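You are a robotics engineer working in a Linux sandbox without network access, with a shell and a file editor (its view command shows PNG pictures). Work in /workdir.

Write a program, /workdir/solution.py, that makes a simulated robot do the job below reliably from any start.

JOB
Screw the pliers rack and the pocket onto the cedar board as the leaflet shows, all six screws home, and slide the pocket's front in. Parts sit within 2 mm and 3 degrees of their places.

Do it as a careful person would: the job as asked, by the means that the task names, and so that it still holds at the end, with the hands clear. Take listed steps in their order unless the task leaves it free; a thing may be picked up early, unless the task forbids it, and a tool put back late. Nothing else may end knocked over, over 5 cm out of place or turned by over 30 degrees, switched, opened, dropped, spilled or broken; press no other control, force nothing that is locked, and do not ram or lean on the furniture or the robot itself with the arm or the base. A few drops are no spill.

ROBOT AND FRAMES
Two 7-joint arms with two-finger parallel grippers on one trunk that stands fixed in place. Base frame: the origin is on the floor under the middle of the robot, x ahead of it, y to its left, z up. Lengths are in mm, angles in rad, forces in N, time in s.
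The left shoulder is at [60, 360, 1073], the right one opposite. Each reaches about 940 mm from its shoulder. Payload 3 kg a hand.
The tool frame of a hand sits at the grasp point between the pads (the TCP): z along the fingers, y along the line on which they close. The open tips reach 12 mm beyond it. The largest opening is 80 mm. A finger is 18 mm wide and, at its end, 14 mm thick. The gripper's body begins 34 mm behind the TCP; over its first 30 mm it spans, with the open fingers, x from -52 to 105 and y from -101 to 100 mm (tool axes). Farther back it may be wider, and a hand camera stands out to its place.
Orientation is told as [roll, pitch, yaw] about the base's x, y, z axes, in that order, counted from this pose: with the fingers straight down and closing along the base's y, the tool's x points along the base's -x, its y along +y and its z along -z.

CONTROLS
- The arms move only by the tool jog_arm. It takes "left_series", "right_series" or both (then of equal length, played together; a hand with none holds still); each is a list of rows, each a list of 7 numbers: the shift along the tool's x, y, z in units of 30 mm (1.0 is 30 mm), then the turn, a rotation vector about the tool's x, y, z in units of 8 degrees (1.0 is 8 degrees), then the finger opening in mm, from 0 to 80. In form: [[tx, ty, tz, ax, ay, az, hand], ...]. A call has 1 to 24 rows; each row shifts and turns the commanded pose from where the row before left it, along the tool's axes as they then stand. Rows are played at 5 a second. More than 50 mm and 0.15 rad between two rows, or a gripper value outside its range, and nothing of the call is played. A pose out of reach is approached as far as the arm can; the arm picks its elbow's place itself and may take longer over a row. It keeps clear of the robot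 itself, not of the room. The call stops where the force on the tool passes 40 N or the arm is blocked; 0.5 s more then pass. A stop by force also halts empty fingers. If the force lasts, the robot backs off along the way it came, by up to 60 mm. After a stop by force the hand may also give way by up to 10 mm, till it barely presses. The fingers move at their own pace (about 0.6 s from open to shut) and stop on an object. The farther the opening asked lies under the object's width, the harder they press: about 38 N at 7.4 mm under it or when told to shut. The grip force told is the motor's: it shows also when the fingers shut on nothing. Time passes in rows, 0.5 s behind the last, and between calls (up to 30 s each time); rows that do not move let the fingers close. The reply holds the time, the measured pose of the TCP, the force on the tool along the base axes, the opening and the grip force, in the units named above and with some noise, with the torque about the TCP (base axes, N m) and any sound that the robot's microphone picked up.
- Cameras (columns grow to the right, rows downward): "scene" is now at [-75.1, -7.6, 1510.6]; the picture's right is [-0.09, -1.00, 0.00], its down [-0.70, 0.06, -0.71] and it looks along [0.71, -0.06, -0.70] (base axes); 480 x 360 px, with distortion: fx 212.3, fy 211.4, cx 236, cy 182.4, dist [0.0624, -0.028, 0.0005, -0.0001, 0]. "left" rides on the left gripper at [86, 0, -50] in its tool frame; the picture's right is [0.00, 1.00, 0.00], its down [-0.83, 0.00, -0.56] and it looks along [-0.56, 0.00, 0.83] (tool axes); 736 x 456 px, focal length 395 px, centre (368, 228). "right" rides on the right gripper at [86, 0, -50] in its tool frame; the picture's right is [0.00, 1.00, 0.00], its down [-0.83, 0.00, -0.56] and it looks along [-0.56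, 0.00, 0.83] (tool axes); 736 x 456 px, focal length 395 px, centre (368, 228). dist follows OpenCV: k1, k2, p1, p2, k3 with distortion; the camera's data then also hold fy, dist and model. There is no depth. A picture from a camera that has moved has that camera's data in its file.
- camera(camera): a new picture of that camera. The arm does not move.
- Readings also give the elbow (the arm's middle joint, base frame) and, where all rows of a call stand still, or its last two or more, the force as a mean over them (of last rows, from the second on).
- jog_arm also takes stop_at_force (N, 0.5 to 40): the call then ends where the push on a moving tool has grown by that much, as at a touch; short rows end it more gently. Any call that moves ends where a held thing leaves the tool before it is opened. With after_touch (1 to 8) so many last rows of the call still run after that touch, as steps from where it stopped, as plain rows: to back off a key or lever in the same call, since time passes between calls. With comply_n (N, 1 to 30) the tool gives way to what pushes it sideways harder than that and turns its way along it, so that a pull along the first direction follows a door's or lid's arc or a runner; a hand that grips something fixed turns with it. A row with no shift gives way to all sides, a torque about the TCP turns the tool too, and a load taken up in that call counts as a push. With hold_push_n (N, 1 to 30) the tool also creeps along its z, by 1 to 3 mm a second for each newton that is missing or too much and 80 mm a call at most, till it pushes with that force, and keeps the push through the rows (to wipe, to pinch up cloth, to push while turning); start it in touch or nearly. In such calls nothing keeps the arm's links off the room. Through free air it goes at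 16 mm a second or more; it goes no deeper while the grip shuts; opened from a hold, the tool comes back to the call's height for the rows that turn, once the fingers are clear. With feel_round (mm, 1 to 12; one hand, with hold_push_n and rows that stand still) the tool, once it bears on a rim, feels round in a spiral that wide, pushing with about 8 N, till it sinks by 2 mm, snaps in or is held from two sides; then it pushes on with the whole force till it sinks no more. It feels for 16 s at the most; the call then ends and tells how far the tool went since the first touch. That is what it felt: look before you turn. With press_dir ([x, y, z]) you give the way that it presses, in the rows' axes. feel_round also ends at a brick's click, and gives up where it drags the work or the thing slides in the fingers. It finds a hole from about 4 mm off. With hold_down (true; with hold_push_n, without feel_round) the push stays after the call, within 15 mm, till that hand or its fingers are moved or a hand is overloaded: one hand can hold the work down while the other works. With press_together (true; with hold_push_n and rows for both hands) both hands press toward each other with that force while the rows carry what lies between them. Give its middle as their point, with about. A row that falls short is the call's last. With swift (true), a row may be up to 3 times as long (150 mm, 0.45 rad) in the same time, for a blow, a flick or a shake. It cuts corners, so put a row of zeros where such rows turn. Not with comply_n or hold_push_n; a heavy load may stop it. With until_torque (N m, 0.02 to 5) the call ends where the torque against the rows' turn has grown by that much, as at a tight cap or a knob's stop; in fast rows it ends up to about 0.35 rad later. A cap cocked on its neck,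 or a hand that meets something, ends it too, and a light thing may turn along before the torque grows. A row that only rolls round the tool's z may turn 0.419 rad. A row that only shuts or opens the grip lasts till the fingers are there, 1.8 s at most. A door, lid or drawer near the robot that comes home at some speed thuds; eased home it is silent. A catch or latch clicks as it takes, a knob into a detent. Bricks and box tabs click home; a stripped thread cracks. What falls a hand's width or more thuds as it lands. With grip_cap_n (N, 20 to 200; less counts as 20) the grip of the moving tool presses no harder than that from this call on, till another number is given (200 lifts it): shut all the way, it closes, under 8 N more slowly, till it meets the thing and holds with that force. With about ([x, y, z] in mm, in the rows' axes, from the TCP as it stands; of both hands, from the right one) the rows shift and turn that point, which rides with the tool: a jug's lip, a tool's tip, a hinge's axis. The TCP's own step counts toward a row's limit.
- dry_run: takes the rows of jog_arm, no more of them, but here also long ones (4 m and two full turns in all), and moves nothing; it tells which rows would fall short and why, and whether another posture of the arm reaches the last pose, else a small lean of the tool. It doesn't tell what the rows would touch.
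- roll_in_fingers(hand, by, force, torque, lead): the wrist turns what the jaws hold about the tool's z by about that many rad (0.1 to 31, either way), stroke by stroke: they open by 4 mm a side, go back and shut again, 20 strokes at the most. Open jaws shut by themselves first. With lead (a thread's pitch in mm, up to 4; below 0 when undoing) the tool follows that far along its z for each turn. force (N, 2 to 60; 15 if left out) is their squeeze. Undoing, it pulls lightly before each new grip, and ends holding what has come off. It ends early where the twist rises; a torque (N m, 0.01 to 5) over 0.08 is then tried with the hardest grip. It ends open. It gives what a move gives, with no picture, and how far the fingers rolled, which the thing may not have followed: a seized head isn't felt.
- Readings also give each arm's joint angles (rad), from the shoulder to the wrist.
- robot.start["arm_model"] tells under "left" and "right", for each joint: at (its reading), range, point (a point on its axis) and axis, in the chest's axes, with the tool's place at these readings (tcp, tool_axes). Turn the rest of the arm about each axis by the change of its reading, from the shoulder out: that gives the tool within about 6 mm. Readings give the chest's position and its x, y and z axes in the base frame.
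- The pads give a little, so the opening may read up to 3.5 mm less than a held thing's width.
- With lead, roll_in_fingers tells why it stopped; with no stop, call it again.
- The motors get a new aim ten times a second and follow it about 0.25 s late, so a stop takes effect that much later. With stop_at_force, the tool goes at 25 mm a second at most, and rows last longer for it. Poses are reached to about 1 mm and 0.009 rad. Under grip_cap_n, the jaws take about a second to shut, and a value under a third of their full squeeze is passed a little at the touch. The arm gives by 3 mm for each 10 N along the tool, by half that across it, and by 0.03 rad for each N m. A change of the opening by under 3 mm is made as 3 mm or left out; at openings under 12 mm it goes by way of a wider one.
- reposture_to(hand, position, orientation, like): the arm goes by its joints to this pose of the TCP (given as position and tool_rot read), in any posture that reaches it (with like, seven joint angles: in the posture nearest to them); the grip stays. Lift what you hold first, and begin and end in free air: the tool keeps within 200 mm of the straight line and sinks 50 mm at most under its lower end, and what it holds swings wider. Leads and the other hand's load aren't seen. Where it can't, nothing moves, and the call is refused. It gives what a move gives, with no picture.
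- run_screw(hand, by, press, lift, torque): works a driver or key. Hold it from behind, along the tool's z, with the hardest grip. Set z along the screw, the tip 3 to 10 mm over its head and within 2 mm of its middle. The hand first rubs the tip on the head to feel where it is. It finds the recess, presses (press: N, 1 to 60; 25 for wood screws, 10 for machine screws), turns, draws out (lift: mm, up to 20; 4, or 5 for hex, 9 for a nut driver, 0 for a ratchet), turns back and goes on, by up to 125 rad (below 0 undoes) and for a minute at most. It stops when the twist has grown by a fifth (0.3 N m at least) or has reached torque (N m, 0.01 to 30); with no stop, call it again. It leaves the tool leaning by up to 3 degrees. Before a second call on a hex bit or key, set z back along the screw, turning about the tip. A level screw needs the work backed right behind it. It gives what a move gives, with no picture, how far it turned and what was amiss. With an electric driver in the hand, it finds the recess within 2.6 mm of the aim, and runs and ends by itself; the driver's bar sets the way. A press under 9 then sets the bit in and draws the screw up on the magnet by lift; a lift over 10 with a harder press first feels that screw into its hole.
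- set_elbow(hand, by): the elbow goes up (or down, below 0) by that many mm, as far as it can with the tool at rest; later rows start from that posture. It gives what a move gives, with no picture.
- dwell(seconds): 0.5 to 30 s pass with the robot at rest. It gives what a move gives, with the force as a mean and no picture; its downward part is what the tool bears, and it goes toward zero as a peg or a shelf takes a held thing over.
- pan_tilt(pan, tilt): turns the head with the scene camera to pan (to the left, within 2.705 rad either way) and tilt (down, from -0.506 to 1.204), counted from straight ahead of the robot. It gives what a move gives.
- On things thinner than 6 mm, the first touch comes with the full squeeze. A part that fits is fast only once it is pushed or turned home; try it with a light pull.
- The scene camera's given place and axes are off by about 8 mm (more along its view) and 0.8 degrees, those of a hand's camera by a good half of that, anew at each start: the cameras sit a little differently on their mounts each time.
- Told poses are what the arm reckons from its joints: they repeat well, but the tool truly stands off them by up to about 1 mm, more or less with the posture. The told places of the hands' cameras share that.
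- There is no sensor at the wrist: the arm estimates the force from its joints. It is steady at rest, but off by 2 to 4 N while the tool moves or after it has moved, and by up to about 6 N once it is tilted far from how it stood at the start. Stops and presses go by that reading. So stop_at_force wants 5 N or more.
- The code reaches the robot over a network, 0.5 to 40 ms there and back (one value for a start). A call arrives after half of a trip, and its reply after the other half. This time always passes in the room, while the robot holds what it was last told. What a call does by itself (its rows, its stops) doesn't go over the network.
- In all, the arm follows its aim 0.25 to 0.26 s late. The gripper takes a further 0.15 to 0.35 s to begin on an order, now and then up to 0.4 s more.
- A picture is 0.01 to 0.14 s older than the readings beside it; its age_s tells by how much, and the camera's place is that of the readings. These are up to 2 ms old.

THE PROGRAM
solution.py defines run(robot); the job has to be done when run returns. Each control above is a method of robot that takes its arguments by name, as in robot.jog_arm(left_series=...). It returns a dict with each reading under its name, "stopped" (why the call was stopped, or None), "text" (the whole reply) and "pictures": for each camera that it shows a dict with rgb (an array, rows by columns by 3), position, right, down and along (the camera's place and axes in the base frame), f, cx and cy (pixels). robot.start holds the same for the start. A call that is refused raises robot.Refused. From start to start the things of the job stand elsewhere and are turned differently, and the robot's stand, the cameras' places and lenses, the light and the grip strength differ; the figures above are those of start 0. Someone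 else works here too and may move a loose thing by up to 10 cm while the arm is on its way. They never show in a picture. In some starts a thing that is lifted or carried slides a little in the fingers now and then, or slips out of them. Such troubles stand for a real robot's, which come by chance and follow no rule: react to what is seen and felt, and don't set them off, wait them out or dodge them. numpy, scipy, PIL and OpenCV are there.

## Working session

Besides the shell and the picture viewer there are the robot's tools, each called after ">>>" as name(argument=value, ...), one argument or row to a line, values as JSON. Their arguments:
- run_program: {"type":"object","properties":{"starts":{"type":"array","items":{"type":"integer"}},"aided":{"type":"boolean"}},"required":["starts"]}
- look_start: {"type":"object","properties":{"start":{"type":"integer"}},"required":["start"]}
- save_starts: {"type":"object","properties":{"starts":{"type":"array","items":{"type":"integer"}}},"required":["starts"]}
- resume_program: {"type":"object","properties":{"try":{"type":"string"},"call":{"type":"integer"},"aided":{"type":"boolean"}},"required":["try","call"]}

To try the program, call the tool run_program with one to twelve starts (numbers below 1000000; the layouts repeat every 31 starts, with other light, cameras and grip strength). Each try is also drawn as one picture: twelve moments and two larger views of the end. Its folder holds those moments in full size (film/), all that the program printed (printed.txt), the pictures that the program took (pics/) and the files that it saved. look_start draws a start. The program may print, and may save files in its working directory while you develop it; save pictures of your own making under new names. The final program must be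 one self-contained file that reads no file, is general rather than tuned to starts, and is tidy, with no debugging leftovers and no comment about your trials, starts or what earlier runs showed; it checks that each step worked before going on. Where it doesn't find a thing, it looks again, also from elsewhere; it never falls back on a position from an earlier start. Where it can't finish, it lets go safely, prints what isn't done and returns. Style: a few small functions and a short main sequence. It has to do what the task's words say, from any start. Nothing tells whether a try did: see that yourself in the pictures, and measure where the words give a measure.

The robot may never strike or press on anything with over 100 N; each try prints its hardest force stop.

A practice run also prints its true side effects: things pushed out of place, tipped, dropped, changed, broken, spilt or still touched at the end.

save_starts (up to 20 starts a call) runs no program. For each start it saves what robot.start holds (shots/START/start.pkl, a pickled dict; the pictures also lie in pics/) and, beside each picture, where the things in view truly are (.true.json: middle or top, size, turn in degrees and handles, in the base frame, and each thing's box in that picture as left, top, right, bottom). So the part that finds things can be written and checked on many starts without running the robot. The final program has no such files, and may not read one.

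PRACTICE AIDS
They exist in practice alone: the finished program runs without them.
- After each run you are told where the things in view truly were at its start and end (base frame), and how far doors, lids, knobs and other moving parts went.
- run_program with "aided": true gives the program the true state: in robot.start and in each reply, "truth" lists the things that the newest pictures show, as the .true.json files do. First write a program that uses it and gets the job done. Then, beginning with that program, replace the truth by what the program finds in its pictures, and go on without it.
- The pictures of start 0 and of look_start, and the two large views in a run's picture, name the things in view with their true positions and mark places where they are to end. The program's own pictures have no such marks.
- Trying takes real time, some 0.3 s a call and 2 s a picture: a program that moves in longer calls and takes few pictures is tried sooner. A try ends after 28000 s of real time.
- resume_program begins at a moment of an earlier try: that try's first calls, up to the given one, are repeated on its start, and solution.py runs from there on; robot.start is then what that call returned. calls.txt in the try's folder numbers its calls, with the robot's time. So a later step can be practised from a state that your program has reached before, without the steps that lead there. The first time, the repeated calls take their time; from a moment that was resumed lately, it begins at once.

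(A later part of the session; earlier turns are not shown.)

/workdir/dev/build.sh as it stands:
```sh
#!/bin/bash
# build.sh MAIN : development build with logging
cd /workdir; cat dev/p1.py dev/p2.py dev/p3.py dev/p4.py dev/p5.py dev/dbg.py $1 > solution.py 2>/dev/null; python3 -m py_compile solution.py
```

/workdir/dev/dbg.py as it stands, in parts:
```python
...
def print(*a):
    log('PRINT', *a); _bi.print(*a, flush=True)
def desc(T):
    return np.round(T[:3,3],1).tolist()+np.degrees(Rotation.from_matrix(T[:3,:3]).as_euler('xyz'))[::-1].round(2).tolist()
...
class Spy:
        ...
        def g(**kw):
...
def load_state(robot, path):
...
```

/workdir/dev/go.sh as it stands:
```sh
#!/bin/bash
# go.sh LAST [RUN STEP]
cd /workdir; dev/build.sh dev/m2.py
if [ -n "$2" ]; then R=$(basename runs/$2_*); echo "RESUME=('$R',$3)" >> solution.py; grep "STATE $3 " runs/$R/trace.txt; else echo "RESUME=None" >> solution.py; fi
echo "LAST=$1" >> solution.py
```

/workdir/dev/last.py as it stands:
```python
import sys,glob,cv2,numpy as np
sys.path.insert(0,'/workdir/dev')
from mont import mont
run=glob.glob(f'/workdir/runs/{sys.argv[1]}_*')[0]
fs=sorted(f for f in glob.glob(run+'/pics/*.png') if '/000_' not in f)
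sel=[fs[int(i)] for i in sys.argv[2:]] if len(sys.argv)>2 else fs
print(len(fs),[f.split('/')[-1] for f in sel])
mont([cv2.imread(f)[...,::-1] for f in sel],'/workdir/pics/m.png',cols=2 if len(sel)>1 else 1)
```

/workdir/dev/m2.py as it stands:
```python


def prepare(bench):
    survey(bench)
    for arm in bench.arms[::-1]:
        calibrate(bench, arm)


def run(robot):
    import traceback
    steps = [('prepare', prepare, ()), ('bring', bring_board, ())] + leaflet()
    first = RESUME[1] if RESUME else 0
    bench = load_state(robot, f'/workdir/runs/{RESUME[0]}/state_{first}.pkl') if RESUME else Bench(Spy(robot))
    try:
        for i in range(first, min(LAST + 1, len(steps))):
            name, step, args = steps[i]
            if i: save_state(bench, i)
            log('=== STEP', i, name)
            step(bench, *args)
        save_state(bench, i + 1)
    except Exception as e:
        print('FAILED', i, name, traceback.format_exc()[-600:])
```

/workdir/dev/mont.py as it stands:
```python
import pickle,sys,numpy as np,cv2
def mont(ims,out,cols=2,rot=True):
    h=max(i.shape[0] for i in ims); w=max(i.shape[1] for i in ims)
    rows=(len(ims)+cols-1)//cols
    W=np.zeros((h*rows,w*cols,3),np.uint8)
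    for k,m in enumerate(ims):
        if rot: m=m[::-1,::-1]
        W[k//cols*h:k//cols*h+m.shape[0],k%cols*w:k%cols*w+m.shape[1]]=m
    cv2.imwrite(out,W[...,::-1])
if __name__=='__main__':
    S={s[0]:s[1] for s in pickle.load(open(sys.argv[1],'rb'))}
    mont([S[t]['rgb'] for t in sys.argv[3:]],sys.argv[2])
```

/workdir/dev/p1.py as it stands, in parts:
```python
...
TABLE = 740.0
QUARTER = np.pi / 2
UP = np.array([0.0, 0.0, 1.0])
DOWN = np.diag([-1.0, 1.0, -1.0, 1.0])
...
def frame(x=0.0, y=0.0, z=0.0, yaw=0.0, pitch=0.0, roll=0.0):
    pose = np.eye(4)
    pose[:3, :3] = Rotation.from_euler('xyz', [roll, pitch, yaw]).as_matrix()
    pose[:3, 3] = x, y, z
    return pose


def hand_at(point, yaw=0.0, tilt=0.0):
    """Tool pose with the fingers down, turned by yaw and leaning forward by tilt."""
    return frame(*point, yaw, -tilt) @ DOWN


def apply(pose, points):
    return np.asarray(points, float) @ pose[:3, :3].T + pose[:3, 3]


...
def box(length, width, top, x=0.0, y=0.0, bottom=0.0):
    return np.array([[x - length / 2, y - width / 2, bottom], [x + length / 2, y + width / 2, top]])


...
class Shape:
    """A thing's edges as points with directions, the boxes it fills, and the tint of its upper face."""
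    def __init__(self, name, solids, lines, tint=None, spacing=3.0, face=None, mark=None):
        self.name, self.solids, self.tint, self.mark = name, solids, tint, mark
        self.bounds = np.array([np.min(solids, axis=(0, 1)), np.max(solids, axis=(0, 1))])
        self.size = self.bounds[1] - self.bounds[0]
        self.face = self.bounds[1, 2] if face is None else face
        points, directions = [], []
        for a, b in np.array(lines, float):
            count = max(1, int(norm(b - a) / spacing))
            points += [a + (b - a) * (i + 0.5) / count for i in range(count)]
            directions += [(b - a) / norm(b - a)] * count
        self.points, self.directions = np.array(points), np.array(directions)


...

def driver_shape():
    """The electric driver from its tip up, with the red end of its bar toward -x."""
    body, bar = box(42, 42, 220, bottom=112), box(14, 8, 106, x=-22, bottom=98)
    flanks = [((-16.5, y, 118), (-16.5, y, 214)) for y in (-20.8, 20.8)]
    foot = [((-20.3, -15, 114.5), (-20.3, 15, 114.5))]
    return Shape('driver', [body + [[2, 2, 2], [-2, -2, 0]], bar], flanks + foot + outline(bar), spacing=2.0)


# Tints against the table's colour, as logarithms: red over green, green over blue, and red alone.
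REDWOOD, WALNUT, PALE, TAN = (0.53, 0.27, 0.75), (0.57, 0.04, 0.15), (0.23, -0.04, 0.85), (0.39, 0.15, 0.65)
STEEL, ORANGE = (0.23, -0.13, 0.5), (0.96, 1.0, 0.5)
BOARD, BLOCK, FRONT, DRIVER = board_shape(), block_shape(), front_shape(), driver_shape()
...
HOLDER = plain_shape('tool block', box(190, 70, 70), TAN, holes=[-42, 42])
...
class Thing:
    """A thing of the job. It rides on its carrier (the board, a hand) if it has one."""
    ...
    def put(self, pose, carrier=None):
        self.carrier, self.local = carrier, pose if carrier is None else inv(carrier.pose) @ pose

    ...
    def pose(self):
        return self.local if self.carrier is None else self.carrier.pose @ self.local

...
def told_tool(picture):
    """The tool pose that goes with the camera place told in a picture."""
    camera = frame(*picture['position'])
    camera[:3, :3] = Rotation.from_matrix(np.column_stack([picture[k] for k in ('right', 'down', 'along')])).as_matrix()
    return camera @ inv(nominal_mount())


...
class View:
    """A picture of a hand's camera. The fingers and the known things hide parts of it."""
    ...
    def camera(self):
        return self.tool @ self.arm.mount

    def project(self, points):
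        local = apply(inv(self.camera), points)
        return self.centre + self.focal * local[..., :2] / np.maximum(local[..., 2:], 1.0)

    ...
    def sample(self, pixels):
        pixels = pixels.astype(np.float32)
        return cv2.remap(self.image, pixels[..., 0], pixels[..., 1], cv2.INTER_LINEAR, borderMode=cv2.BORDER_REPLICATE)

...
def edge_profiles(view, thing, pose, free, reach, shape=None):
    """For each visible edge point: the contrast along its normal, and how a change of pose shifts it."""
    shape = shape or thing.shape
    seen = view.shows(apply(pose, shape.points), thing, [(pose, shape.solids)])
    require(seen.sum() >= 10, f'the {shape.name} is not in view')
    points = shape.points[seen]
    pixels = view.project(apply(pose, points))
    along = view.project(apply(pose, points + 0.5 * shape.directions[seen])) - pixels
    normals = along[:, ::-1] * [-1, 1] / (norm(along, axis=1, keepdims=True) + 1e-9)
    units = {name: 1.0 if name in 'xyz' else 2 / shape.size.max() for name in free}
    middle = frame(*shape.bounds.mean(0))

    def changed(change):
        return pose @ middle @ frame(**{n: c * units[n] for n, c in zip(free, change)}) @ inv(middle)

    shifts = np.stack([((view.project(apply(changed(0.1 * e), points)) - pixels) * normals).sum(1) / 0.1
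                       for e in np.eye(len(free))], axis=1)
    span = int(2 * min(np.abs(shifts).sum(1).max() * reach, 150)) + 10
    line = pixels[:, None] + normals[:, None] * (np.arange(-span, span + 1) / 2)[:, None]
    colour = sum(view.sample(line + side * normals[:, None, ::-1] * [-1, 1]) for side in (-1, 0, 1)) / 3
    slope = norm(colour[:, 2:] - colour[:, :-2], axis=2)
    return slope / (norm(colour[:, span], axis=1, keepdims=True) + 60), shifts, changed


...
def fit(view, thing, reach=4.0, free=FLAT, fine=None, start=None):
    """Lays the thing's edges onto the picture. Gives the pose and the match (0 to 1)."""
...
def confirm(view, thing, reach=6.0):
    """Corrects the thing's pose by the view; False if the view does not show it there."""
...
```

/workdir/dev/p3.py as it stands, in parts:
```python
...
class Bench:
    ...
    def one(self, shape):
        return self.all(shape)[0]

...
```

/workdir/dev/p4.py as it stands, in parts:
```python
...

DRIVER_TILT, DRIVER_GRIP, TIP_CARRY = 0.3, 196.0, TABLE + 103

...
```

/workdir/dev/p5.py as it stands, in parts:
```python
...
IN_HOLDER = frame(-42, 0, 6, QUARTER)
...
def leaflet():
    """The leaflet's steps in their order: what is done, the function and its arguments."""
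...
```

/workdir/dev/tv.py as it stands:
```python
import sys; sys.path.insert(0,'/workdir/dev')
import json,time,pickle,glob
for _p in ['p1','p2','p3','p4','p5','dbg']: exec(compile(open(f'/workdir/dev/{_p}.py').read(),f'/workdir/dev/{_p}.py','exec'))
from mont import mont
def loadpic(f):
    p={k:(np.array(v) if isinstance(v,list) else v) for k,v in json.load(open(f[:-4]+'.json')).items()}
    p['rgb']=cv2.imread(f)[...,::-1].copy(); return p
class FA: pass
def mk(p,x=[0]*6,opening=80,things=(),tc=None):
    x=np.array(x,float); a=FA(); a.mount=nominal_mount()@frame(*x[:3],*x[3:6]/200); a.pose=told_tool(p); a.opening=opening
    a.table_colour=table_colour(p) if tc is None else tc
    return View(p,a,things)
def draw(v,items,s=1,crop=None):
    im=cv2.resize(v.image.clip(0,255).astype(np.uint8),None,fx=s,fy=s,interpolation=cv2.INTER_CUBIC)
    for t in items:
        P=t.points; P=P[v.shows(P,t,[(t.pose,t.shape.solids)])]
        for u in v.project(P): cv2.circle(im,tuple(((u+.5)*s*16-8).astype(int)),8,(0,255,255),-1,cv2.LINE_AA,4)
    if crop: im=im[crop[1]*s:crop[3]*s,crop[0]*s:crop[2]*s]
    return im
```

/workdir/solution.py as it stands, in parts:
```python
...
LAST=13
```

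```bash
cd /workdir; cat > dev/tr.sh <<'E'
#!/bin/bash
# tr.sh RUN [all]: the trace of a run
for d in /workdir/runs/$1*; do echo "## $d"; if [ -n "$2" ]; then sed -E 's/(left|right) joints allow a turn[^]]*\]//g; s/np.float64//g' $d/trace.txt; else sed -E 's/(left|right) joints allow a turn[^]]*\]//g; s/np.float64//g' $d/trace.txt | grep -E -v '^  #.*(g[0-9.]+ *|None)$'; fi; done
E
chmod +x dev/tr.sh; dev/tr.sh 016 | cut -c1-260
```

```text
## /workdir/runs/016_start26
=== STEP 0 prepare
calib right 20 [-3.19 -2.02  1.65 -0.37  0.56 -1.25 -0.84  3.18 -1.69  1.99] [0.06 0.17 0.32]
calib left 17 [ 3.75  1.6  -1.13 -1.18 -0.9   0.31 -1.09 -0.51 -1.05 -0.28] [0.06 0.18 0.45]
STATE 1 after call 26
=== STEP 1 bring
lane [784.9, 77.4, 740.0, -102.28, 0.0, 0.0] [660.0, 10.0, 740.0, -102.0, 0.0, 0.0] 20.070018309697502
park pliers bar [588.5, 87.7, 740.0, -95.56, 0.0, 0.0] [660.0, 460.0, 740.0, 0.0, 0.0, 0.0]
confirm pliers bar [590.6, 88.0, 740.0, -95.21] [2.14 0.01 0.87 0.51]
hold pliers bar [0.5, 0.4, -0.5, 0.24, 0.15, -0.49] 0.94
confirm board [784.5, 77.0, 740.0, -102.32] [0.54 0.   0.96 0.81]
confirm board [667.9, 14.9, 740.0, -101.34] [9.3  0.01 0.98 0.8 ]
STATE 2 after call 51
=== STEP 2 placing the left spacer
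confirm spacer [587.4, 258.8, 740.0, 32.0] [1.59 0.   0.97 0.78]
marks spacer [0.183 0.008]
confirm spacer [630.0, 381.6, 740.0, 25.12] [1.99 0.   0.99 0.72]
marks spacer [0.164 0.01 ]
confirm spacer [587.3, 258.8, 740.0, 31.99] [0.15 0.   0.98 0.66]
hold spacer [-0.3, 0.6, -0.8, 0.11, -0.54, 0.45] 1.0
confirm board [668.1, 15.4, 740.0, -101.35] [0.55 0.   0.76 0.67]
proud -0.51 ((0.6518578704556396), (0.6220687078276796))
confirm board [667.8, 15.0, 740.0, -101.5] [0.51 0.   0.71 0.64]
mounted spacer [0.6, 0.6, -0.9, 0.04, -0.08, -0.18] [0.88 1.04 0.95]
STATE 3 after call 75
=== STEP 3 a screw of the left spacer
confirm tool block [823.5, -315.0, 740.0, -123.59] [3.5  0.   0.88 0.68]
driver tint [0.9611893 1.0048734 0.59741  ]
driver in holder 0.3 [-0.0, 0.3, 0.0, 0.43, 0.0, 0.0] 0.9150326797385621
driver [0.6, -0.2, -1.3, -0.0, -0.06, -0.1] 0.93 tip in tool [ 57.78  -0.23 188.67]
driver [1.2, -0.1, -0.5, 0.0, -0.34, -0.01] 0.91 tip in tool [ 56.82  -0.29 189.54]
confirm screw stand [665.3, -254.5, 740.0, -128.26] [2.42 0.   0.92 0.74]
  head -30 -15 [0.5, 0.6] 0.94 [ 0.27 -0.05  0.21]
  head -30 15 [0.6, -0.7] 0.88 [ 0.29 -0.01  0.19]
  head 0 -15 [0.3, 0.9] 1.0 [ 0.26 -0.09  0.18]
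  head 0 15 [0.3, -0.5] 0.94 [ 0.28 -0.07  0.16]
  head 30 -15 [0.1, 0.7] 0.94 [ 0.25 -0.09  0.17]
  head 30 15 [0.2, 0.1] 0.94 [ 0.27 -0.07  0.15]
   picking -4.060144995429141
   picking -4.055496209790476
   picking -4.060144995429141
driver [0.1, 0.1, -0.2, 0.0, -0.02, 0.04] 0.89 tip in tool [ 5.6790e+01 -1.8000e-01  1.8975e+02]
confirm screw stand [664.6, -254.5, 740.0, -127.62] [0.72 0.01 1.   0.77]
  head -30 -15 [1.8, -1.4] 0.25 [0.37 0.16 0.7 ]
  head -30 15 [1.2, -0.7] 0.88 [ 0.28 -0.05  0.26]
  head 0 -15 [0.9, 0.7] 1.0 [ 0.26 -0.08  0.22]
  head 0 15 [1.1, -0.6] 0.81 [ 0.28 -0.07  0.18]
  head 30 -15 [0.8, 0.6] 0.94 [ 0.26 -0.08  0.17]
  head 30 15 [0.8, 0.4] 0.94 [ 0.26 -0.1   0.2 ]
PRINT FAILED 3 a screw of the left spacer Traceback (most recent call last):
  File "solution.py", line 1175, in run
    step(bench, *args)
    ~~~~^^^^^^^^^^^^^^
  File "solution.py", line 1045, in drive_screw
    take_screw(bench)
    ~~~~~~~~~~^^^^^^^
  File "solution.py", line 1034, in take_screw
    require(len(heads_in(view, stand)) < len(heads), 'the screw has not come with the bit')
    ~~~~~~~^^^^^^^^^^^^^^^^^^^^^^^^^^^^^^^^^^^^^^^^^^^^^^^^^^^^^^^^^^^^^^^^^^^^^^^^^^^^^^^^
  File "solution.py", line 27, in require
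    raise Setback(complaint)
<run_path>.Setback: the screw has not come with the bit
```

```bash
cd /workdir
sed -i 's/STEEL, ORANGE = (0.17, -0.2, 0.6), (1.0, 0.9, 0.2)/STEEL, ORANGE = (0.23, -0.13, 0.5), (0.96, 1.0, 0.5)/' dev/p1.py; dev/go.sh 13 016 3
```

```text
STATE 3 after call 75
```

>>> resume_program(
  try="016_start26",
  call=75,
)

```text
start 26: the program ran to its end; ended at 164 s after 35 calls; force stops 0; side effects: hb tools power is still touched; picture: runs/017_start26/film.png
truly, at the start (base frame, mm): cedar board middle [785.0, 77.0, 749.0], turned -102.0 degrees; walnut spacer middle [588.0, 258.0, 750.0], turned -148.0 degrees; walnut spacer middle [630.0, 381.0, 750.0], turned -155.0 degrees; pliers bar middle [590.0, 88.0, 747.0], turned -95.0 degrees; grooved cherry block middle [731.0, 343.0, 750.0], turned 163.0 degrees; grooved cherry block middle [828.0, 340.0, 750.0], turned -25.0 degrees; pocket front middle [915.0, 355.0, 750.0], turned 7.0 degrees; wood screw middle [673.0, -222.0, 761.0], turned -129.0 degrees; wood screw middle [654.0, -245.0, 761.0], turned -129.0 degrees; wood screw middle [636.0, -269.0, 761.0], turned -129.0 degrees; wood screw middle [697.0, -241.0, 761.0], turned -129.0 degrees; wood screw middle [678.0, -264.0, 761.0], turned -129.0 degrees; wood screw middle [659.0, -287.0, 761.0], turned -129.0 degrees; screw stand middle [666.0, -254.0, 754.0], turned -129.0 degrees; cross screwdriver middle [801.0, -349.0, 841.0], turned -123.0 degrees; electric cross screwdriver middle [846.0, -279.0, 899.0], turned -123.0 degrees
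truly, at the end (base frame, mm): cedar board middle [668.0, 15.0, 749.0], turned -101.0 degrees; walnut spacer middle [696.0, 156.0, 766.0], turned 169.0 degrees; walnut spacer middle [630.0, 381.0, 750.0], turned -155.0 degrees; pliers bar middle [660.0, 460.0, 747.0], turned 0.0 degrees; grooved cherry block middle [731.0, 343.0, 750.0], turned 163.0 degrees; grooved cherry block middle [828.0, 340.0, 750.0], turned -25.0 degrees; pocket front middle [915.0, 355.0, 750.0], turned 7.0 degrees; wood screw middle [725.0, 161.0, 778.0], turned -52.0 degrees; electric cross screwdriver middle [732.0, -3.0, 998.0], turned -52.0 degrees; way bar (green end pushed in: it drives in; red: o middle [729.0, -5.0, 948.0], slid to 5.0 (shut -5.0, open 5.0); electric cross screwdriver shaft middle [735.0, 0.0, 895.0], turned to -2800.4 degrees (shut 0.0, open 360.0); screw stand middle [665.0, -255.0, 754.0], turned -128.0 degrees; cross screwdriver middle [801.0, -349.0, 841.0], turned -123.0 degrees; holder board leaflet middle [1081.0, 96.0, 873.0], turned -85.0 degrees; tool block middle [824.0, -315.0, 775.0], turned -123.0 degrees
truly, parts that move: way bar (green end pushed in: it drives in; red: o slides from -5 (shut) to 5 (open) mm: 5 at the start, 5 to 5 on the way, 5 at the end; electric cross screwdriver shaft turns from 0 (shut) to 360 (open) degrees: 0 at the start, -2800.4 to 0 on the way, -2800.4 at the end
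FAILED 3 a screw of the left spacer Traceback (most recent call last):
  File "solution.py", line 1175, in run
    step(bench, *args)
    ~~~~^^^^^^^^^^^^^^
  File "solution.py", line 1067, in drive_screw
    require(depth > BIT_DEPTH - 2.5, 'the screw is not home')
    ~~~~~~~^^^^^^^^^^^^^^^^^^^^^^^^^^^^^^^^^^^^^^^^^^^^^^^^^^
  File "solution.py", line 27, in require
    raise Setback(complaint)
<run_path>.Setback: the screw is not home
```

```bash
cd /workdir; dev/tr.sh 017 | grep -v '  head' | cut -c1-220
```

```text
## /workdir/runs/017_start26
STATE 3 after call 75
=== STEP 3 a screw of the left spacer
confirm tool block [823.4, -315.3, 740.0, -123.43] [3.57 0.   0.87 0.68]
driver tint [0.9572022 1.0025359 0.5968154]
driver in holder 0.3 [-0.1, 0.7, 0.0, 0.19, 0.0, 0.0] 0.8571428571428571
driver [2.6, -0.2, -1.0, -0.0, -0.74, -0.09] 0.92 tip in tool [ 55.69  -0.23 188.97]
driver [1.2, -0.0, -0.7, -0.0, -0.35, -0.01] 0.91 tip in tool [ 54.71  -0.27 189.97]
confirm screw stand [665.2, -254.1, 740.0, -128.32] [1.99 0.   0.97 0.74]
   picking -4.187927715994874
   picking -3.9863247349105677
   picking -4.086117764634196
driver [0.1, 0.1, -0.1, 0.0, -0.05, 0.02] 0.89 tip in tool [ 5.4640e+01 -1.9000e-01  1.9012e+02]
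confirm screw stand [664.1, -254.9, 740.0, -127.56] [1.33 0.01 0.99 0.77]
driver [0.5, 0.1, -0.2, 0.0, -0.18, 0.03] 0.89 tip in tool [ 5.4200e+01 -1.2000e-01  1.9044e+02]
confirm board [667.9, 13.1, 740.0, -101.44] [1.94 0.   0.99 0.51]
confirm spacer [697.1, 155.2, 756.0, -11.43] [0.43 0.   0.98 0.46]
   driving [ 4.1  4.1 25.8]
   driving [ 3.4  3.5 25.6]
driver [10.9, 0.2, 0.3, 0.0, -3.18, 0.06] 0.91 tip in tool [4.3640e+01 8.0000e-02 1.9316e+02]
confirm board [668.2, 13.5, 740.0, -101.39] [0.56 0.   1.   0.44]
confirm spacer [696.6, 154.8, 756.0, -11.31] [1.12 0.   0.97 0.4 ]
screwed -25.617609920814175 [-0.5, -0.5] 0.8125 [ 0.41 -0.04 -0.3 ]
PRINT FAILED 3 a screw of the left spacer Traceback (most recent call last):
  File "solution.py", line 1175, in run
    step(bench, *args)
    ~~~~^^^^^^^^^^^^^^
  File "solution.py", line 1067, in drive_screw
    require(depth > BIT_DEPTH - 2.5, 'the screw is not home')
    ~~~~~~~^^^^^^^^^^^^^^^^^^^^^^^^^^^^^^^^^^^^^^^^^^^^^^^^^^
  File "solution.py", line 27, in require
    raise Setback(complaint)
<run_path>.Setback: the screw is not home
```

```bash
cd /workdir; dev/tr.sh 017 all | tail -22 | cut -c1-250; python3 dev/last.py 017 1 2 3 4 5 6
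```

```text
  #106 jog_arm {'right': 5, 'hold_push_n': 25, 'press_dir': [0.27, -0.0, 0.96]} t=159.3 | [717.8, 152.3, 999.8] [0.005, -0.297, 0.663] F[0.1, 2.6, 20.1] T[-0.05, 0.04, -0.08] o42.0 g39.8 
   driving [ 4.1  4.1 25.8]
  #107 jog_arm {'right': 5, 'hold_push_n': 25, 'press_dir': [0.29, -0.0, 0.96]} t=160.8 | [717.5, 152.5, 999.6] [0.003, -0.293, 0.665] F[-0.4, 2.1, 21.8] T[-0.19, 0.21, -0.13] o42.0 g39.1 
   driving [ 3.4  3.5 25.6]
  #108 jog_arm {'right': 5} t=162.3 | [717.3, 151.4, 1022.0] [0.002, -0.279, 0.665] F[0.2, 1.6, -2.4] T[-0.35, 0.11, -0.08] o42.0 g39.6 
  #109 jog_arm {'right': 7} t=164.4 | [731.3, -4.4, 1041.3] [0.0, -0.27, 0.658] F[1.7, 1.4, -2.2] T[-0.15, 0.21, -0.04] o42.0 g39.6 
  #110 camera {'camera': 'right'} t=None
driver [10.9, 0.2, 0.3, 0.0, -3.18, 0.06] 0.91 tip in tool [4.3640e+01 8.0000e-02 1.9316e+02]
confirm board [668.2, 13.5, 740.0, -101.39] [0.56 0.   1.   0.44]
confirm spacer [696.6, 154.8, 756.0, -11.31] [1.12 0.   0.97 0.4 ]
screwed -25.617609920814175 [-0.5, -0.5] 0.8125 [ 0.41 -0.04 -0.3 ]
PRINT FAILED 3 a screw of the left spacer Traceback (most recent call last):
  File "solution.py", line 1175, in run
    step(bench, *args)
    ~~~~^^^^^^^^^^^^^^
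  File "solution.py", line 1067, in drive_screw
    require(depth > BIT_DEPTH - 2.5, 'the screw is not home')
    ~~~~~~~^^^^^^^^^^^^^^^^^^^^^^^^^^^^^^^^^^^^^^^^^^^^^^^^^^
  File "solution.py", line 27, in require
    raise Setback(complaint)
<run_path>.Setback: the screw is not home

8 ['098_right.png', '100_right.png', '107_right.png', '110_right.png', '124_right.png', '126_right.png']
```

View /workdir/pics/m.png

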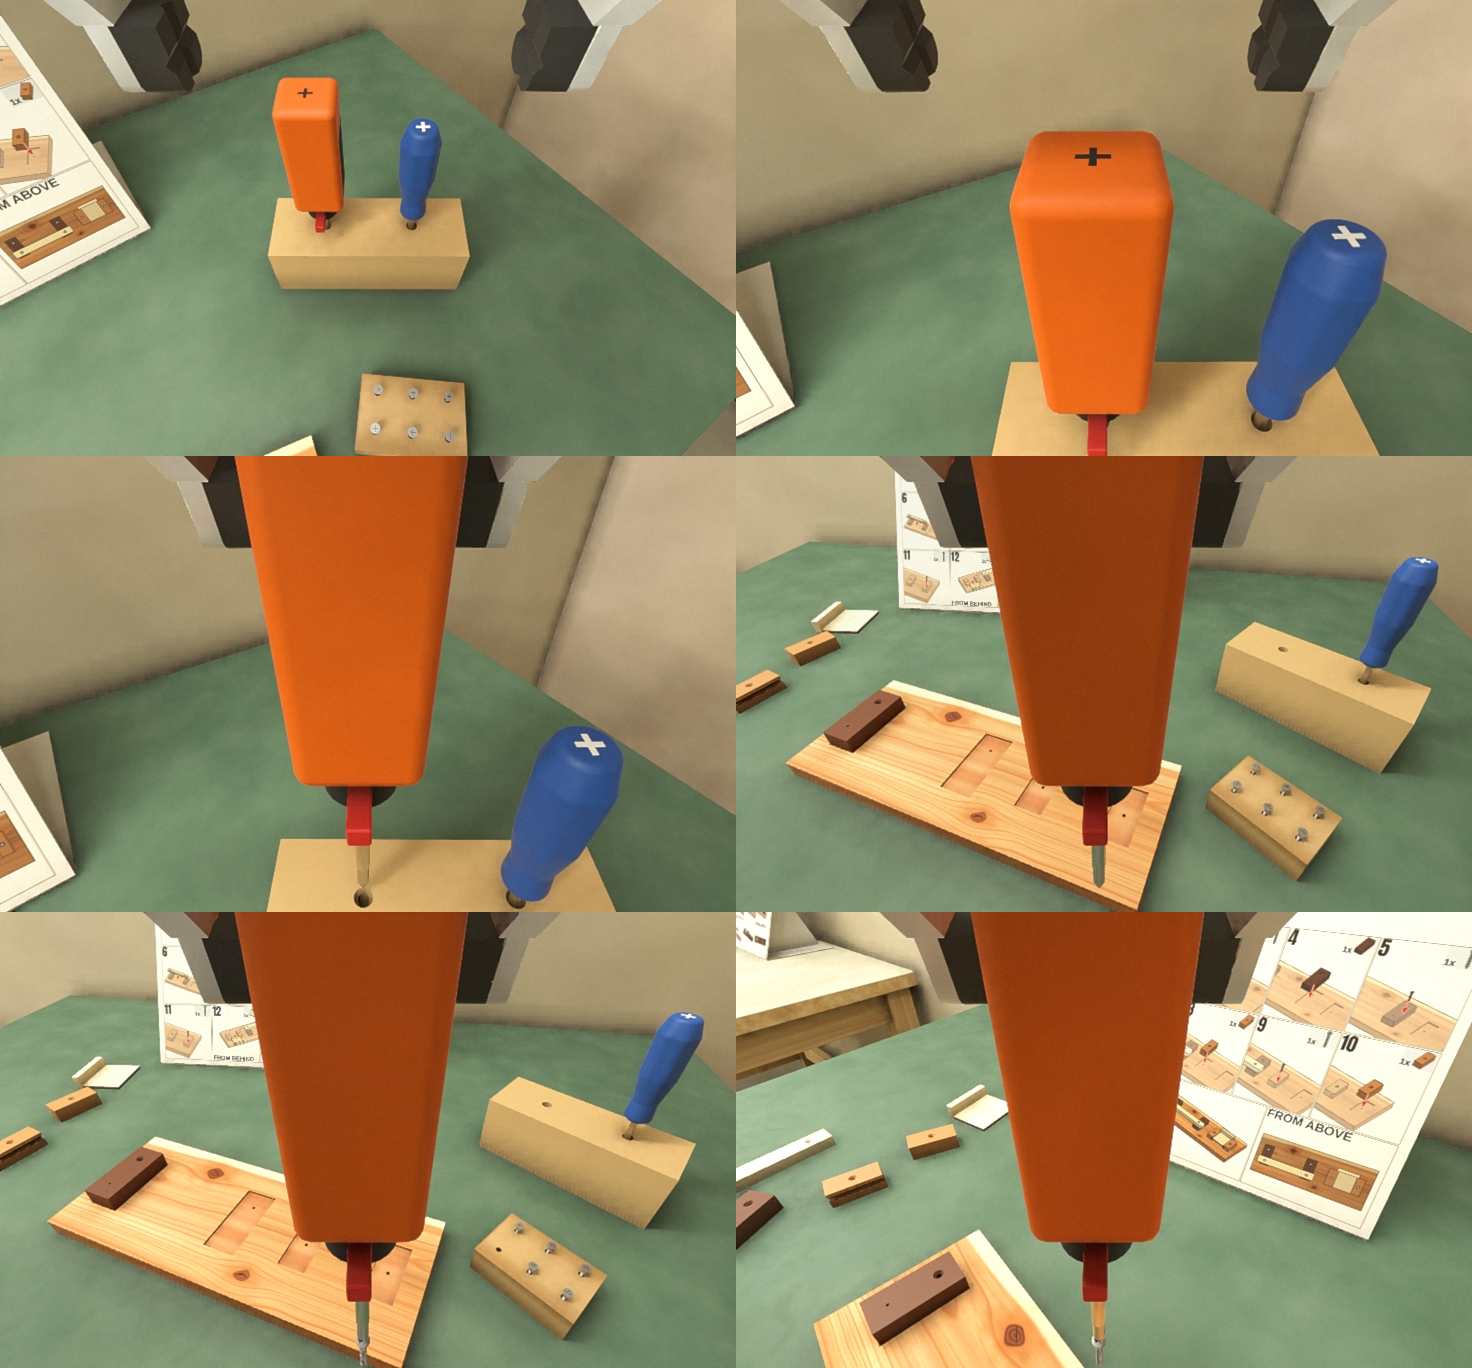

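```bash
cd /workdir; dev/tr.sh 017 all | sed -n 3,24p | cut -c1-200; cat > dev/t_drv.py <<'E'
from tv import *
def log(*a): pass
def rv(b,side,f,opening=80):
    a=getattr(b,side); p=loadpic(f); a.pose=a.camera_shift@told_tool(p); a.opening=opening; return View(p,a,b.things)
if __name__=='__main__':
  b=load_state(None,'/workdir/runs/017_start26/state_3.pkl')
  V=[rv(b,'right',f'/workdir/runs/017_start26/pics/{n}_right.png',o) for n,o in [('098',80),('100',80),('107',42),('110',42)]]
  H=b.one(HOLDER); confirm(V[0],H,10); print(desc(H.pose)); D=H.pose@IN_HOLDER
  grasp=frame(*eval(sys.argv[1]))@DOWN
  Ds=[D,D,V[2].tool@inv(grasp)@D,V[3].tool@inv(grasp)@D]
  print('tip in tool',(inv(grasp)@D)[:3,3])
  ims=[]
  for v,d in zip(V,Ds):
    eye=apply(inv(d),v.camera[:3,3]); print('eye',eye.round(1))
    # profile along the plane x=-21 and y=0
    for y in (0,10):
        z=np.arange(-150,260,.1); P=apply(d,np.c_[-21+0*z,y+0*z,z]); c=v.sample(v.project(P)[None])[0]; g=norm(np.gradient(c,axis=0),axis=1)/norm(np.gradient(v.project(P),axis=0),axis=1)
        g=cv2.GaussianBlur(g[None],(0,0),4)[0]
        pk=[i for i in range(1,len(z)-1) if g[i]>g[i-1] and g[i]>=g[i+1] and g[i]>12 and 0<v.project(P[i])[1]<455]
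        print('  y',y,[(round(z[i],1),int(g[i])) for i in pk])
    for z0 in (130,160,190):
        y=np.arange(-30,30,.05); P=apply(d,np.c_[-16.5+0*y,y,z0+0*y]); c=v.sample(v.project(P)[None])[0]; g=cv2.GaussianBlur(norm(np.gradient(c,axis=0),axis=1)[None],(0,0),4)[0]
        print('  z',z0,y[:400][g[:400].argmax()].round(2),y[-400:][g[-400:].argmax()].round(2))
    u=v.project(apply(d,[-21,0,80])).astype(int); im=draw(v,[Thing(DRIVER,d)],4); x0=u[0]*4-300; ims.append(im[max(0,min(u[1]*4-450,1824-800)):][:800,x0:x0+600])
  mont(ims[:3],'/workdir/pics/m.png',cols=3)
E
```

```text
=== STEP 3 a screw of the left spacer
  #76 jog_arm {'left': 14} t=118.9 | [560.1, 449.2, 1081.3] [0.005, 0.0, 0.002] F[-0.7, -0.9, -1.1] T[0.25, -0.22, 0.0] o41.2 g0.0 
  #77 jog_arm {'right': 10} t=122.0 | [710.3, -237.1, 1083.0] [0.0, -0.002, -0.583] F[2.0, 0.8, 1.3] T[0.0, 0.09, -0.01] o79.8 g0.1 
  #78 camera {'camera': 'right'} t=None
confirm tool block [823.4, -315.3, 740.0, -123.43] [3.57 0.   0.87 0.68]
driver tint [0.9572022 1.0025359 0.5968154]
  #79 jog_arm {'right': 8} t=124.2 | [846.2, -279.9, 996.9] [0.002, -0.293, -0.586] F[0.6, 2.0, 1.2] T[-0.27, 0.14, -0.18] o79.8 g0.1 
  #80 camera {'camera': 'right'} t=None
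driver in holder 0.3 [-0.1, 0.7, 0.0, 0.19, 0.0, 0.0] 0.8571428571428571
  #81 jog_arm {'right': 6} t=126.0 | [846.6, -280.4, 950.1] [-0.002, -0.304, -0.576] F[0.5, 1.3, 1.1] T[-0.05, 0.03, -0.1] o79.8 g0.1 
  #82 jog_arm {'right': 3} t=127.1 | [846.7, -279.1, 950.3] [-0.002, -0.304, -0.576] F[2.1, 0.6, -0.3] T[-0.21, 0.22, -0.03] o79.8 g0.0 
  #83 jog_arm {'right': 4} t=128.4 | [846.9, -279.3, 941.9] [0.0, -0.292, -0.577] F[1.8, 1.6, 2.0] T[-0.08, 0.39, -0.09] o79.8 g0.1 
  #84 jog_arm {'right': 6} t=130.8 | [847.0, -280.1, 942.0] [0.001, -0.292, -0.577] F[1.8, 1.6, 2.0] T[-0.18, 0.26, -0.12] o42.0 g39.6 
  #85 jog_arm {'right': 8} t=132.9 | [846.5, -280.3, 1019.9] [0.001, -0.292, -0.577] F[0.3, 2.8, -2.4] T[-0.31, -0.08, -0.18] o42.0 g39.6 
  #86 camera {'camera': 'right'} t=None
driver [2.6, -0.2, -1.0, -0.0, -0.74, -0.09] 0.92 tip in tool [ 55.69  -0.23 188.97]
  #87 jog_arm {'right': 5} t=134.5 | [746.9, -213.3, 1039.5] [-0.002, -0.289, -0.585] F[1.5, 2.1, -1.3] T[-0.21, 0.18, -0.15] o42.0 g39.4 
  #88 jog_arm {'right': 9} t=136.8 | [538.3, -126.1, 1039.6] [-0.002, -0.286, 0.178] F[0.4, 1.4, -2.4] T[-0.29, 0.05, -0.09] o42.0 g39.7 
  #89 camera {'camera': 'right'} t=None
driver [1.2, -0.0, -0.7, -0.0, -0.35, -0.01] 0.91 tip in tool [ 54.71  -0.27 189.97]
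confirm screw stand [665.2, -254.1, 740.0, -128.32] [1.99 0.   0.97 0.74]
  head -30 -15 [0.5, 0.7] 1.0 [ 0.26 -0.08  0.26]
```

```bash
cd /workdir/dev; python3 t_drv.py "(847.0,-280.1,942.0,-0.577,-0.292,0.001)"
```

```text
[823.4, -315.3, 740.0, -123.43, 0.0, 0.0]
tip in tool [ 56.68992744  -0.58143524 187.62235296]
eye [-224.3  -42.3  384. ]
  y 0 [(np.float64(-34.9), 41), (np.float64(-32.0), 20), (np.float64(40.4), 24), (np.float64(82.3), 48), (np.float64(89.9), 20), (np.float64(93.2), 15), (np.float64(114.3), 45), (np.float64(214.2), 14), (np.float64(233.0), 53), (np.float64(234.7), 52), (np.float64(244.4), 46)]
  y 10 [(np.float64(-35.1), 40), (np.float64(-32.1), 20), (np.float64(40.4), 29), (np.float64(109.6), 12), (np.float64(112.3), 21), (np.float64(114.3), 32), (np.float64(214.1), 14), (np.float64(242.7), 44)]
  z 130 -21.4 21.55
  z 160 -23.6 21.55
  z 190 -23.1 21.55
eye [-97.6  -2.5 271.1]
  y 0 [(np.float64(80.1), 13), (np.float64(82.6), 15), (np.float64(114.8), 51), (np.float64(227.4), 40), (np.float64(231.8), 30), (np.float64(235.5), 17)]
  y 10 [(np.float64(115.0), 30), (np.float64(235.4), 21)]
  z 130 -20.05 21.15
  z 160 -20.15 21.4
  z 190 -20.15 21.5
eye [-96.4  -3.5 216.5]
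  y 0 [(np.float64(26.7), 107), (np.float64(40.6), 25), (np.float64(45.3), 14), (np.float64(80.1), 37), (np.float64(88.9), 17), (np.float64(91.1), 19), (np.float64(115.4), 31)]
  y 10 [(np.float64(84.6), 56), (np.float64(111.6), 21), (np.float64(115.2), 35)]
  z 130 -20.25 21.0
  z 160 -20.25 21.05
  z 190 -26.75 26.9
eye [-96.4  -3.5 216.5]
  y 0 [(np.float64(30.9), 18), (np.float64(40.7), 72), (np.float64(47.0), 51), (np.float64(80.1), 38), (np.float64(115.3), 31)]
  y 10 [(np.float64(40.5), 14), (np.float64(49.9), 67), (np.float64(55.9), 17), (np.float64(58.4), 12), (np.float64(111.3), 50), (np.float64(115.2), 22)]
  z 130 -20.2 20.8
  z 160 -20.25 20.95
  z 190 -26.75 26.95
```

View /workdir/pics/m.png

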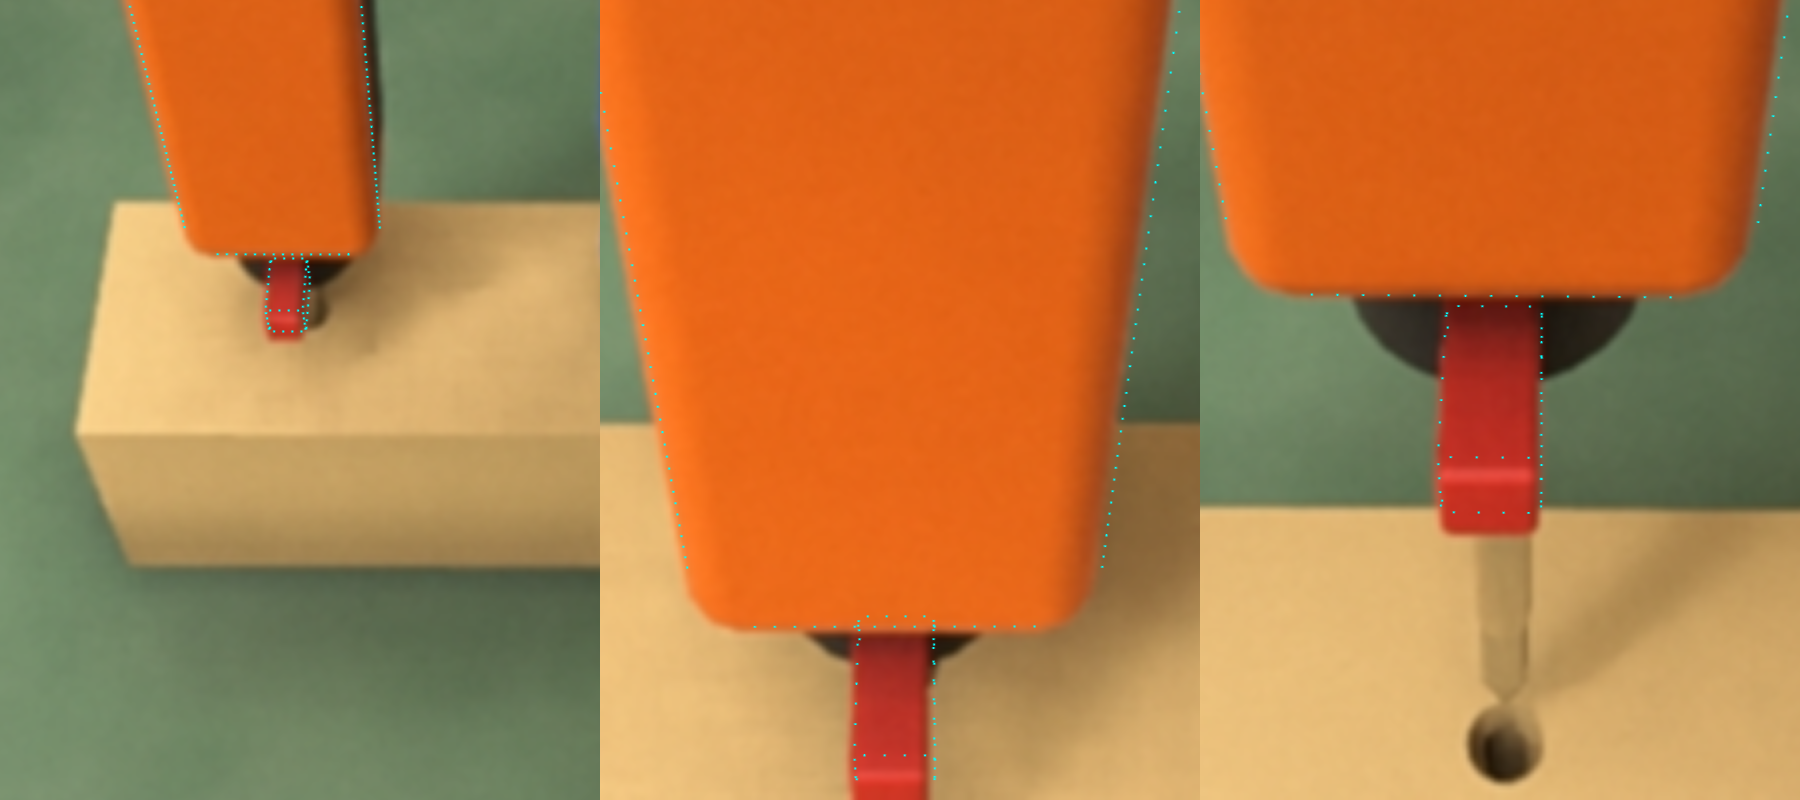

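```bash
cd /workdir; python3 - <<'E'
s=open('dev/p1.py').read()
a=s.index('def driver_shape'); b=s.index('# Tints against')
s=s[:a]+'''def driver_shape():
    """The electric driver from its tip up: the outline that the holding hand sees, the red bar toward -x."""
    lines = [((-16.5, y, 120), (-16.5, y, 214)) for y in (-20.65, 20.65)] + [((-20.3, -14, 114.45), (-20.3, 14, 114.45))]
    lines += [((-31, y, 106), (-20, y, 106)) for y in (-4, 4)] + [((-31, -2.5, 98.15), (-31, 2.5, 98.15))] * 7
    driver = Shape('driver', [box(38, 38, 220, bottom=114), box(16, 8, 106, x=-22.5, bottom=98.5)], lines, spacing=2.0)
    driver.pivot = np.array([0, 0, DRIVER_GRIP])
    return driver


'''+s[b:]
s=s.replace("        self.size = self.bounds[1] - self.bounds[0]\n","        self.size, self.pivot = self.bounds[1] - self.bounds[0], self.bounds.mean(0)\n")
s=s.replace("    middle = frame(*shape.bounds.mean(0))\n","    pivot = frame(*shape.pivot)\n").replace("pose @ middle @ frame(**{n: c * units[n] for n, c in zip(free, change)}) @ inv(middle)","pose @ pivot @ frame(**{n: c * units[n] for n, c in zip(free, change)}) @ inv(pivot)")
s=s.replace("QUARTER = np.pi / 2\n","DRIVER_GRIP = 196.0\nQUARTER = np.pi / 2\n")
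open('dev/p1.py','w').write(s)
s=open('dev/p4.py').read()
s=s.replace("DRIVER_TILT, DRIVER_GRIP, TIP_CARRY = 0.3, 196.0, TABLE + 103","DRIVER_TILT, TIP_CARRY = 0.3, TABLE + 103")
open('dev/p4.py','w').write(s)
E
cat > dev/t_drv2.py <<'E'
from t_drv import *
b=load_state(None,'/workdir/runs/017_start26/state_3.pkl')
fs=sorted(glob.glob('/workdir/runs/017_start26/pics/*_right.png'))[3:]
print([f[-13:] for f in fs])
for free in [('y','z','pitch','roll'),('x','y','z','pitch','roll')]:
  for f in fs:
    v=rv(b,'right',f,42); d=Thing(DRIVER,v.tool@inv(hand_at((0,0,196),0,.292)))
    for i in range(5):
        pose,m=fit(v,d,5 if i==0 else 0,('z','pitch'),free); d.put(pose)
        if i in(0,4): print(' ',(inv(v.tool)@pose)[:3,3].round(2),apply(inv(v.tool)@pose,[0,0,196]).round(2),round(m,2),end='')
    print()
p=loadpic('/workdir/runs/008_start21/pics/116_right.png'); v=mk(p,[-2.08,1.7,0.09,-0.48,-0.52,-1.24],42); d=Thing(DRIVER,v.tool@inv(hand_at((0,0,195),0,0)))
for i in range(5):
    pose,m=fit(v,d,5 if i==0 else 0,('z','pitch'),free); d.put(pose); print((inv(v.tool)@pose)[:3,3].round(2),m)
E
cd dev; python3 t_drv2.py
```

```text
['110_right.png', '124_right.png', '126_right.png', '134_right.png']Traceback (most recent call last):
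  File "/workdir/dev/t_drv2.py", line 10, in <module>
    if i in(0,4): print(' ',(inv(v.tool)@pose)[:3,3].round(2),apply(inv(v.tool)@pose,[0,0,196]).round(2),round(m,2),end='')
                  ~~~~~^^^^^^^^^^^^^^^^^^^^^^^^^^^^^^^^^^^^^^^^^^^^^^^^^^^^^^^^^^^^^^^^^^^^^^^^^^^^^^^^^^^^^^^^^^^^^^^^^^^^
TypeError: print() got an unexpected keyword argument 'end'
```

```bash
cd /workdir/dev; echo "print=_bi.print" >> tv.py; sed -i 's/_right.png.))\[3:\]/_right.png'"'"'))/; s/^print(\[f/fs=[f for f in fs if int(f[-13:-10])>100]\nprint([f/' t_drv2.py; python3 t_drv2.py; rm -f trace.txt
```

```text
['107_right.png', '110_right.png', '124_right.png', '126_right.png', '134_right.png']
  [ 56.99  -0.27 187.67] [0.04 0.11 0.12] 0.93  [ 57.    -0.26 187.66] [0.03 0.1  0.12] 0.93
  [ 56.36  -0.33 188.4 ] [0.19 0.09 0.62] 0.93  [ 56.36  -0.35 188.4 ] [0.19 0.09 0.62] 0.93
  [ 56.3   -0.29 188.54] [0.22 0.11 0.73] 0.93  [ 56.26  -0.28 188.59] [0.23 0.11 0.77] 0.93
  [ 56.25  -0.2  188.63] [0.24 0.04 0.81] 0.89  [ 56.25  -0.2  188.64] [0.24 0.04 0.81] 0.88
  [ 4.5660e+01 -1.1000e-01  1.9156e+02] [0.24 0.09 0.89] 0.91  [ 4.5670e+01 -1.1000e-01  1.9155e+02] [0.24 0.08 0.89] 0.9
  [ 5.6160e+01 -1.3000e-01  1.8799e+02] [0.51 0.05 0.06] 1.0  [ 5.6120e+01 -1.4000e-01  1.8803e+02] [0.51 0.05 0.08] 1.0
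  [ 55.77  -0.27 188.7 ] [0.5  0.06 0.65] 1.0  [ 55.8   -0.28 188.69] [0.5  0.06 0.65] 1.0
  [ 5.5450e+01 -1.8000e-01  1.8896e+02] [0.65 0.07 0.78] 1.0  [ 5.5450e+01 -1.8000e-01  1.8896e+02] [0.65 0.07 0.78] 1.0
  [ 5.5210e+01 -1.4000e-01  1.8914e+02] [0.8  0.02 0.84] 0.98  [ 5.5210e+01 -1.4000e-01  1.8916e+02] [0.79 0.02 0.87] 0.98
  [4.4630e+01 4.0000e-02 1.9199e+02] [0.86 0.02 0.94] 0.98  [4.4540e+01 3.0000e-02 1.9201e+02] [0.88 0.02 0.94] 0.98
[ -3.33   0.48 194.43] 0.9769230769230769
[ -3.35   0.48 194.44] 0.9769230769230769
[ -3.33   0.47 194.43] 0.9769230769230769
[ -3.35   0.48 194.44] 0.9769230769230769
[ -3.33   0.47 194.44] 0.9769230769230769
```

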